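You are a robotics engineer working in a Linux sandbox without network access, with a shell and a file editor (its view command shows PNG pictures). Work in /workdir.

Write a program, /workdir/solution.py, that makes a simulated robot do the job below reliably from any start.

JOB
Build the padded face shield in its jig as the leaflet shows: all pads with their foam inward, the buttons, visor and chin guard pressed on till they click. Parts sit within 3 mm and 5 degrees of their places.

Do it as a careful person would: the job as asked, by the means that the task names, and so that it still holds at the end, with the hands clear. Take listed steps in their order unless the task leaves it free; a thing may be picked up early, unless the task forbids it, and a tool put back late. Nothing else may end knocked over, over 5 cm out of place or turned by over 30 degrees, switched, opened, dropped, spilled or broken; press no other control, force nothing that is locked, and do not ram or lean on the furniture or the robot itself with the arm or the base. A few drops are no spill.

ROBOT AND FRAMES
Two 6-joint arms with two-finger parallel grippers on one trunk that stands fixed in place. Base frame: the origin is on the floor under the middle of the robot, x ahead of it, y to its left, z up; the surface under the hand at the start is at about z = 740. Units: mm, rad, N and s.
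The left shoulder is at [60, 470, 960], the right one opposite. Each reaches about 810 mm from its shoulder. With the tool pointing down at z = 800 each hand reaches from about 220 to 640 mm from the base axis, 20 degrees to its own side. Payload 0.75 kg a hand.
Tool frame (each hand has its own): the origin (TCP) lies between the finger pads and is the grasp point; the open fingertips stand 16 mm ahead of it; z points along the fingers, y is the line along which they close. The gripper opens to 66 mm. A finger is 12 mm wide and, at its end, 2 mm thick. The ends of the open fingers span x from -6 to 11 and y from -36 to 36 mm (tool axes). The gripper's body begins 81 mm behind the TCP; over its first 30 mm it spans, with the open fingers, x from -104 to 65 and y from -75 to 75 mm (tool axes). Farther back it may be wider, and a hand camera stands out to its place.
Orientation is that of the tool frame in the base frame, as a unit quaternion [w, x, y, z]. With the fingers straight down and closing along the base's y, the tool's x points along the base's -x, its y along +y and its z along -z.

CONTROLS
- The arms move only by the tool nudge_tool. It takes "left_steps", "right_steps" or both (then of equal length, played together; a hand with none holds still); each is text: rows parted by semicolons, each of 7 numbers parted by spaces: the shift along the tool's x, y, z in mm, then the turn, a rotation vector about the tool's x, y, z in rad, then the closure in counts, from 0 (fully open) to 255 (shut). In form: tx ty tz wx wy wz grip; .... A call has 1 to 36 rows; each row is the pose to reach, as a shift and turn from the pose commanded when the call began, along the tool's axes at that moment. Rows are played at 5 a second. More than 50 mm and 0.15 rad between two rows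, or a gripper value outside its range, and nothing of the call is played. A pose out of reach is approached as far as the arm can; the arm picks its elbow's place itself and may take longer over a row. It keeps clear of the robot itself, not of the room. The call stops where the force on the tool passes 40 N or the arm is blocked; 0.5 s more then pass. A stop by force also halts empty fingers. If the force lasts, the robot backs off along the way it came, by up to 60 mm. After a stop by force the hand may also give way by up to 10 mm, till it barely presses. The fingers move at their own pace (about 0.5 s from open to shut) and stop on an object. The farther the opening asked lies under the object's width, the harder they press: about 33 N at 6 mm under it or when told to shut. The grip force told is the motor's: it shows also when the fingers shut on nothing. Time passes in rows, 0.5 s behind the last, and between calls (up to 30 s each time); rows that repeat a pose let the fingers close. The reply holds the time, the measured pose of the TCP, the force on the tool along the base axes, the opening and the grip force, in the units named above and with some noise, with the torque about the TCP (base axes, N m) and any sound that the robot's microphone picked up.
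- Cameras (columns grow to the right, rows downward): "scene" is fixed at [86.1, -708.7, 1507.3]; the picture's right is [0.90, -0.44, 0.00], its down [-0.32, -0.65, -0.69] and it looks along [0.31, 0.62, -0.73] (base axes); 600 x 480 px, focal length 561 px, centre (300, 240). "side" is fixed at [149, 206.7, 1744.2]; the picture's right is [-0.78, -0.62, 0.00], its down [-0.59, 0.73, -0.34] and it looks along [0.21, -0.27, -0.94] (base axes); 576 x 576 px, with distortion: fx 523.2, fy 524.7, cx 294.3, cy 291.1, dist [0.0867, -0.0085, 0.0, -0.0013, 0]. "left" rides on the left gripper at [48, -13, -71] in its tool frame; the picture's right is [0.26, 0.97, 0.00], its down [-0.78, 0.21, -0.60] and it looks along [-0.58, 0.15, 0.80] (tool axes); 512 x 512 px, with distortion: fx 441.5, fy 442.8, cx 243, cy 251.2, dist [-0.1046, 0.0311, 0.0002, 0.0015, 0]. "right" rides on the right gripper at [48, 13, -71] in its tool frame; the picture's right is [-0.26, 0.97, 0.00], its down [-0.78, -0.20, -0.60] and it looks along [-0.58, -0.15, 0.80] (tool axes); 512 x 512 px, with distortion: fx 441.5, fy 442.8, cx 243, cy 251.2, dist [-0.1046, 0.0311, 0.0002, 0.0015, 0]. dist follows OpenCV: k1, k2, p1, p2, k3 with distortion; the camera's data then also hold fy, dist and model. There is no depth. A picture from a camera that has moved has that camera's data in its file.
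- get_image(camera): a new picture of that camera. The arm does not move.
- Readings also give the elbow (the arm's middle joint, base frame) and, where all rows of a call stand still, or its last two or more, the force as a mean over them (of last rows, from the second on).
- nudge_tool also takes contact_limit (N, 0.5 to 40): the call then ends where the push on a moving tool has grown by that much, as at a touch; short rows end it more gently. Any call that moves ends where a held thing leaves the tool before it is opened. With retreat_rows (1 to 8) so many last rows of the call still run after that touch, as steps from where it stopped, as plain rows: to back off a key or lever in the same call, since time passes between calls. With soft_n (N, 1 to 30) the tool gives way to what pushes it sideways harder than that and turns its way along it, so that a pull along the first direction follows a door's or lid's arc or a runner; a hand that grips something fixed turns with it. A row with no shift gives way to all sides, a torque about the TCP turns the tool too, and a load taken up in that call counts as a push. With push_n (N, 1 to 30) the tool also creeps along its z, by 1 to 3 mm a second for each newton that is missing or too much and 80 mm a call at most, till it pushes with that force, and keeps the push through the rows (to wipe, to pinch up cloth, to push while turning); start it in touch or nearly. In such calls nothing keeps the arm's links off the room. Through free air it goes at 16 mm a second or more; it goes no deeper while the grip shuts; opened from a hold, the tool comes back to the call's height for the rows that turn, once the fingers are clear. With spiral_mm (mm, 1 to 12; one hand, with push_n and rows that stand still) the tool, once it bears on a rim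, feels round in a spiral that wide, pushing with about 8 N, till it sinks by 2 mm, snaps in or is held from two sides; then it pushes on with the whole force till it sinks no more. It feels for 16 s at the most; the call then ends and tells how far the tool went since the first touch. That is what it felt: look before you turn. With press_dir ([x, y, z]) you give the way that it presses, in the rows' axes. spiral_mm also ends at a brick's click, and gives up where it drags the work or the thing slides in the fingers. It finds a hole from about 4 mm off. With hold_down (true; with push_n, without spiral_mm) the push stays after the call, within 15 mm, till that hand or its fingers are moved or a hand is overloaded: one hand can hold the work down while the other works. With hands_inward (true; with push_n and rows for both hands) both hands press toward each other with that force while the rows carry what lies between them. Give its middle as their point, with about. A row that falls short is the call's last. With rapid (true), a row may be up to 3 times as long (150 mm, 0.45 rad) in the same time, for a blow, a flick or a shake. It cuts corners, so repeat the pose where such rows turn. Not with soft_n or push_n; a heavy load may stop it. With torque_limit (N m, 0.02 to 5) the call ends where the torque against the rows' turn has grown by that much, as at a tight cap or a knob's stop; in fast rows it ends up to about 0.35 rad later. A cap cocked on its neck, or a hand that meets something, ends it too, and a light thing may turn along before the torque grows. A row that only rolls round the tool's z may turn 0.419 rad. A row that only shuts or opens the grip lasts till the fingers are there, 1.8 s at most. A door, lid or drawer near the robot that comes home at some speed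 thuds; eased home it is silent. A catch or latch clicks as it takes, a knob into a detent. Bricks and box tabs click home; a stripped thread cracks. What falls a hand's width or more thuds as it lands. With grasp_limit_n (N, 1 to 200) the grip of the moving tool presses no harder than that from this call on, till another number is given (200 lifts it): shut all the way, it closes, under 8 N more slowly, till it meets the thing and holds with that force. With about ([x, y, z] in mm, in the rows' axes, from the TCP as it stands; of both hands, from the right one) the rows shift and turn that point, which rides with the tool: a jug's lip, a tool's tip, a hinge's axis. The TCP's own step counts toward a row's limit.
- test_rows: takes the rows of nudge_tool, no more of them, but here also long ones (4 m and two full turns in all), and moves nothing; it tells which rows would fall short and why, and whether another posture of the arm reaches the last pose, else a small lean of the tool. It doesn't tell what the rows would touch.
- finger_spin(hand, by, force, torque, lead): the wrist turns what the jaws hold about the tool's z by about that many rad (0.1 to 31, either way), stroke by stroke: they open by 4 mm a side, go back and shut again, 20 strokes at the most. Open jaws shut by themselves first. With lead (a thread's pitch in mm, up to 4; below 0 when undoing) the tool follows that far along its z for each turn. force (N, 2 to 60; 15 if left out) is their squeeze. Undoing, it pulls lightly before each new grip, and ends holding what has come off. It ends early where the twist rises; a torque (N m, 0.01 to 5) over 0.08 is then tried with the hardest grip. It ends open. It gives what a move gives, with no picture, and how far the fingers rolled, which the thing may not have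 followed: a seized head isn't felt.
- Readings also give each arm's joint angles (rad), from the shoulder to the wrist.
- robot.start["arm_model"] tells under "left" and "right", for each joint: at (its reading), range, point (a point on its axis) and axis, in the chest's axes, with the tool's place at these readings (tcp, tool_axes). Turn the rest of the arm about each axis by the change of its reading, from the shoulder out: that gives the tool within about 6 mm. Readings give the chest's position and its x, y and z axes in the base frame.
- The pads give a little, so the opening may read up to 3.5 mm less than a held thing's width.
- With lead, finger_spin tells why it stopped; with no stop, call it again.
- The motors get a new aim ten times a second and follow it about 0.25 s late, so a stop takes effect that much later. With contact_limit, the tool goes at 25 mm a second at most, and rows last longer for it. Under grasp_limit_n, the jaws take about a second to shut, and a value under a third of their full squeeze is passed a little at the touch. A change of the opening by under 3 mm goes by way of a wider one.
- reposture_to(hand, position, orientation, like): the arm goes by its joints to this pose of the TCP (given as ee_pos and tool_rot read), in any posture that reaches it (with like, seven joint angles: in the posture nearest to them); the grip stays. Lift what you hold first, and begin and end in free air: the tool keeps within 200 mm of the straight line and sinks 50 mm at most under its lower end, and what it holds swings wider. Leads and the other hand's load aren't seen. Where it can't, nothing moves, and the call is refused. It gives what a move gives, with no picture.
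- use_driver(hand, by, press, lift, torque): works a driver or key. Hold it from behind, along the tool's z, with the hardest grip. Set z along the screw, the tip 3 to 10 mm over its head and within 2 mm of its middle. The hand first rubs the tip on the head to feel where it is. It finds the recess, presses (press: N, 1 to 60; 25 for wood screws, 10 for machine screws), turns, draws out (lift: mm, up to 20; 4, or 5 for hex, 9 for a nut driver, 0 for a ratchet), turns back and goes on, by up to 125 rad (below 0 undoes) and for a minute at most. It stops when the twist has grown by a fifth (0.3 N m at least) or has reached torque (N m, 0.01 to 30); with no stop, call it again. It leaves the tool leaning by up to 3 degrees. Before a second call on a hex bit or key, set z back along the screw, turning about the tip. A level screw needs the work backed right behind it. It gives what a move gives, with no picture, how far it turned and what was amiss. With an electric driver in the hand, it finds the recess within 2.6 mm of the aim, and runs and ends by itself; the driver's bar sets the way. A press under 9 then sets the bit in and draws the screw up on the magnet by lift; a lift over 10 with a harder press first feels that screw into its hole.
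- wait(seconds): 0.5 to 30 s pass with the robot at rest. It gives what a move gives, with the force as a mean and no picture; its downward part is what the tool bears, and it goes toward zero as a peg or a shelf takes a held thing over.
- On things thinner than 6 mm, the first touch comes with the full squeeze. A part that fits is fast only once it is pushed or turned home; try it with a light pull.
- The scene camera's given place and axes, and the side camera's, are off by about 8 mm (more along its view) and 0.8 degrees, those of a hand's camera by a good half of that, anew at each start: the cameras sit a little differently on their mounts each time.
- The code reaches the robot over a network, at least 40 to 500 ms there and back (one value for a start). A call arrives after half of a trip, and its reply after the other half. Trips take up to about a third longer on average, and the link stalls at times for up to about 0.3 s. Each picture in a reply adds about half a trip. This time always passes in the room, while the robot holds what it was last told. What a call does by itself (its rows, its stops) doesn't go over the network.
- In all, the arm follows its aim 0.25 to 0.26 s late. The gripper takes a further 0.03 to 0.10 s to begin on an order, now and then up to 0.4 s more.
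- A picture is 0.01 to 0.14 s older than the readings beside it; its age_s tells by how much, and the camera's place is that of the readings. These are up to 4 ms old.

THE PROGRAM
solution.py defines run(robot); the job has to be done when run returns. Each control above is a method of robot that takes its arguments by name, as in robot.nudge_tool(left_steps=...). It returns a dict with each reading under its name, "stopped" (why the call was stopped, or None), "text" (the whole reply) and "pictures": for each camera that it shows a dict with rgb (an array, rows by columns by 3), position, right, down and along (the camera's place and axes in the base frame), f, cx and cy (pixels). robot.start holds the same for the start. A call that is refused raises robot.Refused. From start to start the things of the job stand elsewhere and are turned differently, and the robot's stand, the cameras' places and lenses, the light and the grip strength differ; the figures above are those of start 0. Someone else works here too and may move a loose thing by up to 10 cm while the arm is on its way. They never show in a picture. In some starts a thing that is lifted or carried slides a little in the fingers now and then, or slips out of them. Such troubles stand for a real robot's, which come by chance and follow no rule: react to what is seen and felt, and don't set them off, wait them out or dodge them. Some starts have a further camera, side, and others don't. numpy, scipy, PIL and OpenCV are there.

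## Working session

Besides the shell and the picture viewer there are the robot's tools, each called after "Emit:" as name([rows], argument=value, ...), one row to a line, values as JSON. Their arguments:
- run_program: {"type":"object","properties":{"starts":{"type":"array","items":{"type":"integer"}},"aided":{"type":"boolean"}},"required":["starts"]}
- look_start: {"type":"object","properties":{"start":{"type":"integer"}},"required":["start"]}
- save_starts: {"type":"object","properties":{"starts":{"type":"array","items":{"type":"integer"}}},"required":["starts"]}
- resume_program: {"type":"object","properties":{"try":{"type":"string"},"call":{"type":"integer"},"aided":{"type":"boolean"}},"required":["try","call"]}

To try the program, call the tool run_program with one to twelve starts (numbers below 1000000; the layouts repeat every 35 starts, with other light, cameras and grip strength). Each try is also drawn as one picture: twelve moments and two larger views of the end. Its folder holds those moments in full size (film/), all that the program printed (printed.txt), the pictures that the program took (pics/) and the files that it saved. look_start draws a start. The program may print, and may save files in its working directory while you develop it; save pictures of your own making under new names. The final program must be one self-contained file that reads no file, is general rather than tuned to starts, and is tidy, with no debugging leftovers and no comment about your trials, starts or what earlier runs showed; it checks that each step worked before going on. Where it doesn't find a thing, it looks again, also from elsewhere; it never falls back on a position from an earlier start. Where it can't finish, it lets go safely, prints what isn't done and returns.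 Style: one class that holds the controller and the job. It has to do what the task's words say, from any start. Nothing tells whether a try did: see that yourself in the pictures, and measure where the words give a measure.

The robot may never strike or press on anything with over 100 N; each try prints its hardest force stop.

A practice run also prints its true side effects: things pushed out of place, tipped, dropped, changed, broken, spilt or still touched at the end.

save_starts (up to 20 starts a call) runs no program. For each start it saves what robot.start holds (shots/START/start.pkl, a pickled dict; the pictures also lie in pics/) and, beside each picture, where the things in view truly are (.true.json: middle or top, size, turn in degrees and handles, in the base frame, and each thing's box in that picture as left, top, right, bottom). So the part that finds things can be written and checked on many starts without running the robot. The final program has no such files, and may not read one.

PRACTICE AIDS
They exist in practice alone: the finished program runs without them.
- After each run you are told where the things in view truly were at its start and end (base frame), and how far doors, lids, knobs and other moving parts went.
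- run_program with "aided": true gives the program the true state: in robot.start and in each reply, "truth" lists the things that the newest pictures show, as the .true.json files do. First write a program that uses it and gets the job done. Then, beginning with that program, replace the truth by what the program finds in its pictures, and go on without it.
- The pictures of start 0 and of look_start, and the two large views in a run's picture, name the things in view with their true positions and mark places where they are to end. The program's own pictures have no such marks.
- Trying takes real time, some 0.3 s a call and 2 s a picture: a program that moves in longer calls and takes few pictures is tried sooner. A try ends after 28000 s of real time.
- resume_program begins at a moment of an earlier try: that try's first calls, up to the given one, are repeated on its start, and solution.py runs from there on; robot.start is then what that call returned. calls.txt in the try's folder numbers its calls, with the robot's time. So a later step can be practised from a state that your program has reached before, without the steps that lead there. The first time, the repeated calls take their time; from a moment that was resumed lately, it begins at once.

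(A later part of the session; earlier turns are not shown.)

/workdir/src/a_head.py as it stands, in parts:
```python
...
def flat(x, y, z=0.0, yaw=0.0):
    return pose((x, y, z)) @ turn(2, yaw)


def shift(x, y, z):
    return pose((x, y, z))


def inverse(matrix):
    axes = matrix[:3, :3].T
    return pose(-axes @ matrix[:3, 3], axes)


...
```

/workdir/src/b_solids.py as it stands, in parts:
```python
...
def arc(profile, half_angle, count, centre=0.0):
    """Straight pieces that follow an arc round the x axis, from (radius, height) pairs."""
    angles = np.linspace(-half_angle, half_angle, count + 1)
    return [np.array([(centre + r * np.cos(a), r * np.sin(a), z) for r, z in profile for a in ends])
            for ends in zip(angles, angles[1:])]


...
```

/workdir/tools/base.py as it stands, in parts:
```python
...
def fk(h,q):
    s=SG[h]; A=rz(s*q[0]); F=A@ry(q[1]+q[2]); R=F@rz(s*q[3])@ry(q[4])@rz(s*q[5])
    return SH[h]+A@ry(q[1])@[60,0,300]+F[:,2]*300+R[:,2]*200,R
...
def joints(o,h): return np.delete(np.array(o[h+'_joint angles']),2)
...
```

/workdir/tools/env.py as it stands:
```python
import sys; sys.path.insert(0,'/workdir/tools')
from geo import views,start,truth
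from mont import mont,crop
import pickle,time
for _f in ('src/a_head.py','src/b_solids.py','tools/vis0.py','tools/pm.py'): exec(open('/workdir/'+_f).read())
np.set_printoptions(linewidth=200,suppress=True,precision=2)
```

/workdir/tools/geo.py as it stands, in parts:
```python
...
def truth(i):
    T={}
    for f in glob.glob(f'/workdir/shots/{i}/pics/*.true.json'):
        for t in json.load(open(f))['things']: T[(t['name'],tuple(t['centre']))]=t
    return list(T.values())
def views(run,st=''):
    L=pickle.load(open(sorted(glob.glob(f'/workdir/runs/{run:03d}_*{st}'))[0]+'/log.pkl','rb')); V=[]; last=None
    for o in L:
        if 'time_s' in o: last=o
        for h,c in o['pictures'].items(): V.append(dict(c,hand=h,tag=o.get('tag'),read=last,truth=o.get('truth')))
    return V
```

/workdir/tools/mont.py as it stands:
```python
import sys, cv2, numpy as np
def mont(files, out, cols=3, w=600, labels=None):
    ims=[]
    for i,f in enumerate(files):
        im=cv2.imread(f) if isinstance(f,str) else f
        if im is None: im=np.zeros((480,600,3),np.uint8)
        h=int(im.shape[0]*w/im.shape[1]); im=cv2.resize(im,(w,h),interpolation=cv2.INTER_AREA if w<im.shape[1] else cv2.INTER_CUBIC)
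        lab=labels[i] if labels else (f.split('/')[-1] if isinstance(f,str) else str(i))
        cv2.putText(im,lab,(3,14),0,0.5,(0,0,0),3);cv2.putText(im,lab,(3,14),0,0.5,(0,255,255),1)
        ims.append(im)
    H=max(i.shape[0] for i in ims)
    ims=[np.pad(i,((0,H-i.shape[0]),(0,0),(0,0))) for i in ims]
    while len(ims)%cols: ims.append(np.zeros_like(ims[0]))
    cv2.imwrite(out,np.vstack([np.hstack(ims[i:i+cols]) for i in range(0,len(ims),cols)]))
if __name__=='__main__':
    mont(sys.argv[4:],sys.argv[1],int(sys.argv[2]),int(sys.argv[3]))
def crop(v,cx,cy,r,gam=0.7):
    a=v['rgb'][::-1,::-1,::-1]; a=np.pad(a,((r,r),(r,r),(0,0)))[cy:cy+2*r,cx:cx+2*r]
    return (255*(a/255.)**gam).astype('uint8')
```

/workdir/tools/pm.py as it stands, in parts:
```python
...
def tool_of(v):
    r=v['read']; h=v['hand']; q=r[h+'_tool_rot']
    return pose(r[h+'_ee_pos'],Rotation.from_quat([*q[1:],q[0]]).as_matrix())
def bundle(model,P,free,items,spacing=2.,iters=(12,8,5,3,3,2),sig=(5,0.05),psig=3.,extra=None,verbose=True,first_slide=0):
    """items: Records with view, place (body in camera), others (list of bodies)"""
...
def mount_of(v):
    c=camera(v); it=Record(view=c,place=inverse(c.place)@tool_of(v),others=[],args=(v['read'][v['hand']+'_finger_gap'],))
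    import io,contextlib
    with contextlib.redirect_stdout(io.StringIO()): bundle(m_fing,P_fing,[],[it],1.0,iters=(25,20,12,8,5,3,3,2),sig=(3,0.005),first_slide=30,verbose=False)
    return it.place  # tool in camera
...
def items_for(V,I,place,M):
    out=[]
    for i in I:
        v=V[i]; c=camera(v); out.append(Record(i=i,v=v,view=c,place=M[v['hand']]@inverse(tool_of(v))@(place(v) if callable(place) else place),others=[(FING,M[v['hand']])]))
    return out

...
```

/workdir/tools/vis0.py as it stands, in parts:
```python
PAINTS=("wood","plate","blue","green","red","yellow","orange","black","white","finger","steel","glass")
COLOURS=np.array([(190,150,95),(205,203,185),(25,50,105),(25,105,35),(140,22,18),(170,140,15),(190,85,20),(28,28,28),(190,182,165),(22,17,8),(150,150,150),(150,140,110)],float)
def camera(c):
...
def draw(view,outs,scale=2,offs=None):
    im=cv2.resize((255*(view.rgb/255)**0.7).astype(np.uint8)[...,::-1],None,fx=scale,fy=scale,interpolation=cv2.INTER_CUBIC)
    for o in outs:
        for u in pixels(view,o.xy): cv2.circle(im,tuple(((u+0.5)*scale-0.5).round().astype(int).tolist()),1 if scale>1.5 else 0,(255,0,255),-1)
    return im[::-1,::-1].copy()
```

View /workdir/v/a.png

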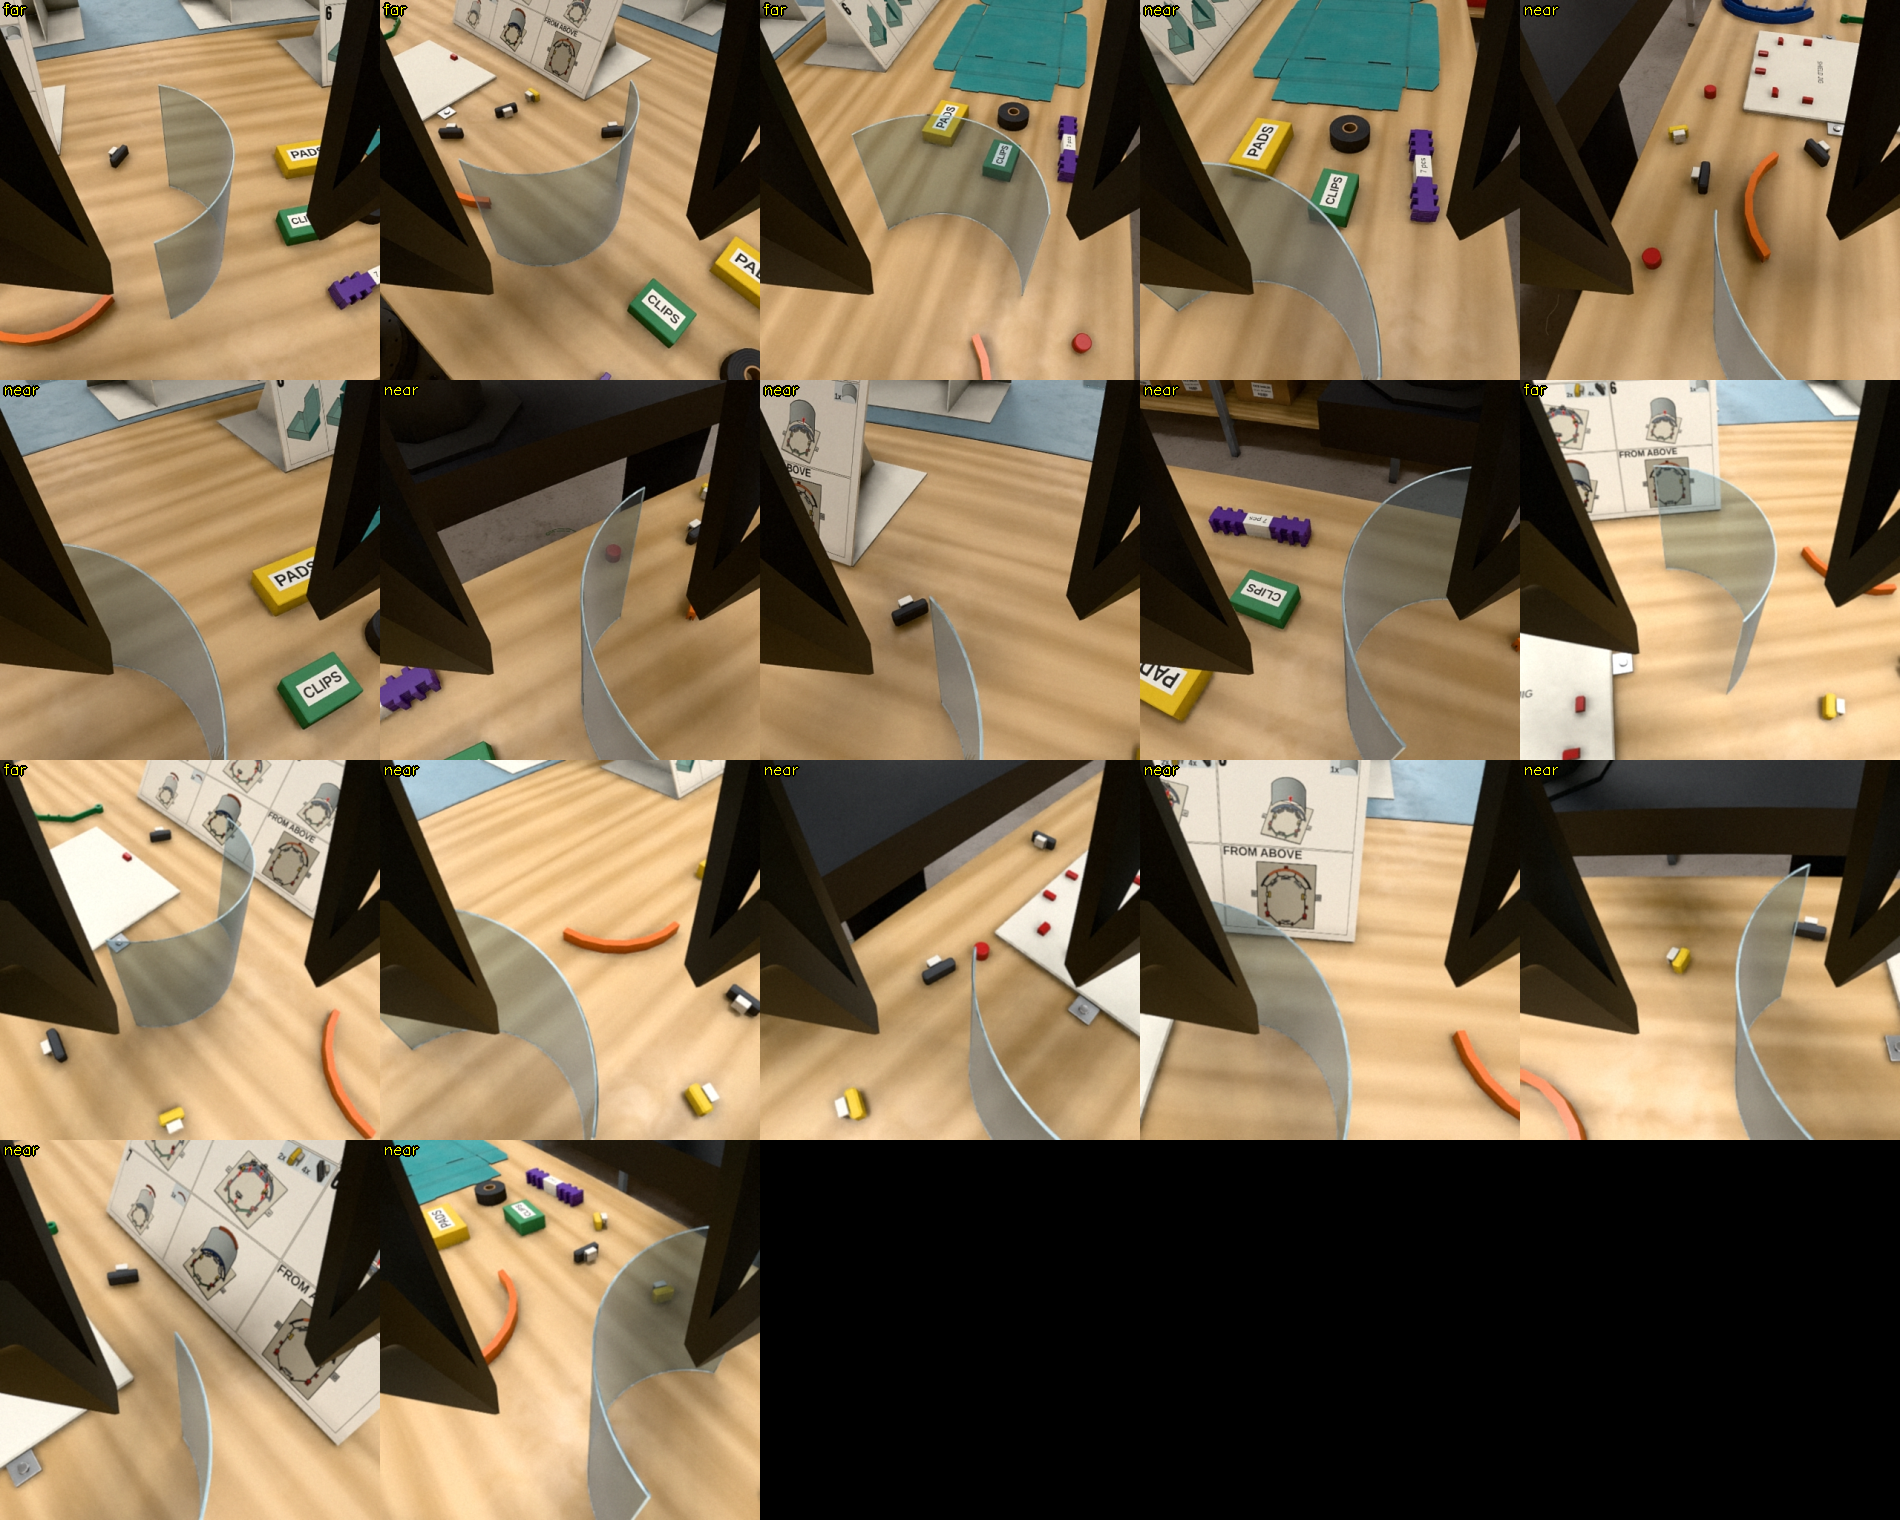

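View /workdir/start0/pics/000_scene.png

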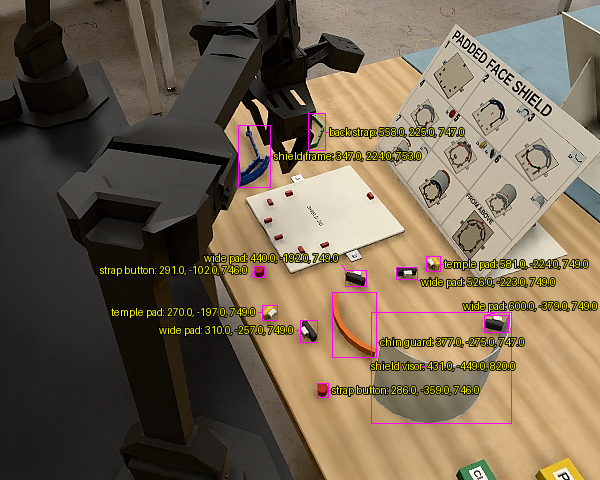

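```bash
cd /workdir; cat > /tmp/a.py <<'E'
exec(open('/workdir/tools/env.py').read())
V=views(8,'start0')+views(8,'start1')
mont([crop(V[4],270,410,100,1),crop(V[8],330,420,90,1),crop(V[0],260,350,90,1)],'/workdir/v/a.png',3,500)
for i,pts in ((0,[(250,200),(150,200),(290,380),(330,380)]),(4,[(290,490),(330,490)]),(9,[(270,200),(150,300),(230,150)]),(16,[(380,230),(220,230)])):
    print(i,[V[i]['rgb'][::-1,::-1][y-3:y+3,x-3:x+3].mean((0,1)).round() for x,y in pts])
import base
L=pickle.load(open('/workdir/runs/007_start2/log.pkl','rb'))
Q=np.array([base.joints(o,'right') for o in L if 'time_s' in o]); P=np.array([o['right_ee_pos'] for o in L if 'time_s' in o])
st=2*np.pi/4096
for j in range(6):
    best=max((abs(np.exp(2j*np.pi*np.unique(Q[:,j])/s).mean()),s) for s in np.arange(0.0011,0.002,1e-6)); print(j,best,np.angle(np.exp(2j*np.pi*np.unique(Q[:,j])/st).mean()),abs(np.exp(2j*np.pi*np.unique(Q[:,j])/st).mean()),len(np.unique(Q[:,j])))
E=np.array([base.fk('right',q)[0] for q in Q])-P; print(E.mean(0),E.std(0))
E=np.array([base.fk('right',np.round(q/st)*st)[0] for q in Q])-P; print(E.mean(0),E.std(0))
print(L[5]['text'] if 'text' in L[5] else L[5].keys()); print(L[5].keys())
E
rm -f v/a.png; python3 /tmp/a.py
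```

```text
0 [array([151., 139., 108.]), array([212., 186., 154.]), array([172., 146., 112.]), array([199., 161., 115.])]
4 [array([134., 125., 113.]), array([132., 125., 111.])]
9 [array([193., 183., 147.]), array([253., 214., 160.]), array([148., 156., 147.])]
16 [array([89., 82., 63.]), array([249., 209., 156.])]
0 (np.float64(0.9999987650650773), np.float64(0.0019989999999999244)) 1.8291255181866086 0.5780924476638005 2
1 (np.float64(0.6619901102254502), np.float64(0.001196999999999992)) 1.3852761801633173 0.14901028563810714 4
2 (np.float64(0.6013320541262778), np.float64(0.0019129999999999317)) 2.823639709408685 0.12516926321173408 5
3 (np.float64(0.9999987650650775), np.float64(0.0019989999999999244)) 0.676036732051036 0.578092447663802 2
4 (np.float64(0.5331584391345999), np.float64(0.0017149999999999483)) 2.1012320336730257 0.07590694981714524 7
5 (np.float64(0.9999987650650773), np.float64(0.0019989999999999244)) 1.8291255181866086 0.5780924476638005 2
[ 0.34  0.09 -0.12] [0.13 0.18 0.2 ]
[ 0.39 -0.02 -0.27] [0.15 0.15 0.2 ]
time_s: 7.8
left_ee_pos: [328.2, 128.4, 1023.7]
left_tool_rot: [-0.005, 0.002, 1.0, 0.005]
left_contact_force: [-0.8, 0.5, -0.3]
left_mean force: [-0.7, 0.58, -0.46]
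left_torque: [0.01, -0.09, -0.02]
left_finger_gap: 66.1
left_grip_force: 0.0
left_joint angles: [0.904, 0.271, 0.0, 1.333, 0.003, 1.553, 0.899]
left_elbow: [145.0, 362.0, 1233.0]
right_ee_pos: [299.8, -398.8, 1048.5]
right_tool_rot: [0.0, 0.001, 1.0, 0.002]
right_contact_force: [7.0, 2.0, 3.6]
right_mean force: [7.5, 2.37, 3.72]
right_torque: [-0.1, 0.3, 0.02]
right_finger_gap: 35.1
right_grip_force: 0.1
right_joint angles: [0.284, -0.36, 0.0, 1.974, 0.003, 1.525, 0.286]
right_elbow: [12.0, -484.1, 1261.8]
right joints allow a turn about the tool's z of: [2.618, -3.316]
chest position: [-0.0, 0.0, 960.0]
chest axes: [[1.0, 0.0, 0.0], [0.0, 1.0, 0.0], [0.0, 0.0, 1.0]]
dict_keys(['stopped', 'text', 'time_s', 'left_ee_pos', 'left_tool_rot', 'left_contact_force', 'left_mean force', 'left_torque', 'left_finger_gap', 'left_grip_force', 'left_joint angles', 'left_elbow', 'right_ee_pos', 'right_tool_rot', 'right_contact_force', 'right_mean force', 'right_torque', 'right_finger_gap', 'right_grip_force', 'right_joint angles', 'right_elbow', "right joints allow a turn about the tool's z of", 'chest position', 'chest axes', 'pictures'])
```

View /workdir/v/a.png

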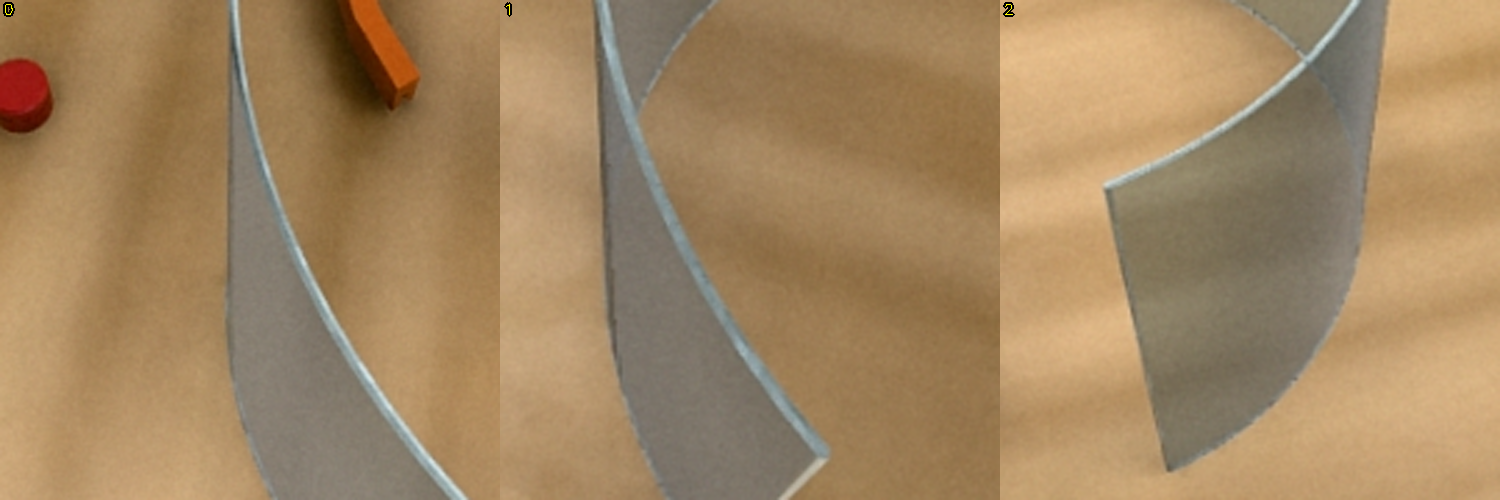

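```bash
cd /workdir; cat >> tools/pm.py <<'E'
def m_visor(P):
    R,t,H=P['R'],P['t']/2,P['H']
    return dict(glass=arc([(R-t,0),(R-t,H-P['rh']),(R+t,H-P['rh']),(R+t,0)],P['A'],30,0),rim=arc([(R-t,H-P['rh']),(R-t,H),(R+t,H),(R+t,H-P['rh'])],P['A'],30,0))
P_visor=dict(R=96.2,t=1.6,H=160,A=1.22,rh=0.4)
E
sed -i 's/"steel","glass")/"steel","glass","rim")/; s/(150,140,110)\]/(135,125,100),(150,170,170)]/' tools/vis0.py
cat > /tmp/a.py <<'E'
exec(open('/workdir/tools/env.py').read())
its=[]
for st in ('start0','start1'):
    V=views(8,st); M={'right':mount_of(V[0])}
    t=[t for t in truth(int(st[-1])) if t['name']=='shield visor'][0]; c=t['centre']; print(t)
    pl=flat(c[0],c[1],740,np.radians(t['yaw'])+np.pi/2)@shift(-64.7,0,0)
    its+=items_for(V,range(len(V)),pl,M)
P=bundle(m_visor,P_visor,[],its,3.,iters=(25,20,12,8,5,3,3),first_slide=50,sig=(10,0.06))
P=bundle(m_visor,P,['R','t','A','rh'],its,3.,iters=(5,3,3,3,2,2),sig=(10,0.06))
print([round(i.rms,2) for i in its],[round(i.good.mean(),2) for i in its])
mont([draw(i.view,[i.out],1) for i in its[:16]],'/workdir/v/a.png',4,450)
for i in its:
    W=tool_of(i.v)@inverse(mount_of(i.v))@i.place if False else None
E
rm -f v/a.png; python3 /tmp/a.py
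```

```text
{'name': 'shield visor', 'centre': [431.0, -449.0, 820.0], 'size': [182.0, 64.0, 160.0], 'yaw': 166.0, 'tilt': 0, 'foot_top_z': [740.0, 900.0], 'handles': [[424.0, -479.0, 885.0]]}
{'name': 'shield visor', 'centre': [458.0, -155.0, 820.0], 'size': [182.0, 64.0, 160.0], 'yaw': -166.0, 'tilt': 0, 'foot_top_z': [740.0, 900.0], 'handles': [[465.0, -185.0, 885.0]]}
25 med 2.174 5.35
20 med 0.702 1.15
12 med 0.598 1.11
8 med 0.433 0.8
5 med 0.362 0.7
3 med 0.349 0.63
3 med 0.337 0.57

5 med 0.343 0.57
3 med 0.327 0.55
3 med 0.304 0.46
3 med 0.282 0.42
2 med 0.27 0.43
2 med 0.27 0.43
R=95.155(0.10), t=1.194(0.01), A=1.222(0.00), rh=1.547(0.05)
[np.float64(0.28), np.float64(0.25), np.float64(0.1), np.float64(0.13), np.float64(0.29), np.float64(0.18), np.float64(0.35), np.float64(0.13), np.float64(0.32), np.float64(0.33), np.float64(0.24), np.float64(0.09), np.float64(0.27), np.float64(0.31), np.float64(0.36), np.float64(0.2), np.float64(0.43)] [np.float64(0.83), np.float64(0.81), np.float64(0.78), np.float64(0.95), np.float64(0.98), np.float64(1.0), np.float64(0.91), np.float64(0.99), np.float64(0.85), np.float64(0.86), np.float64(0.7), np.float64(0.95), np.float64(0.99), np.float64(0.59), np.float64(0.94), np.float64(0.99), np.float64(0.98)]
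```

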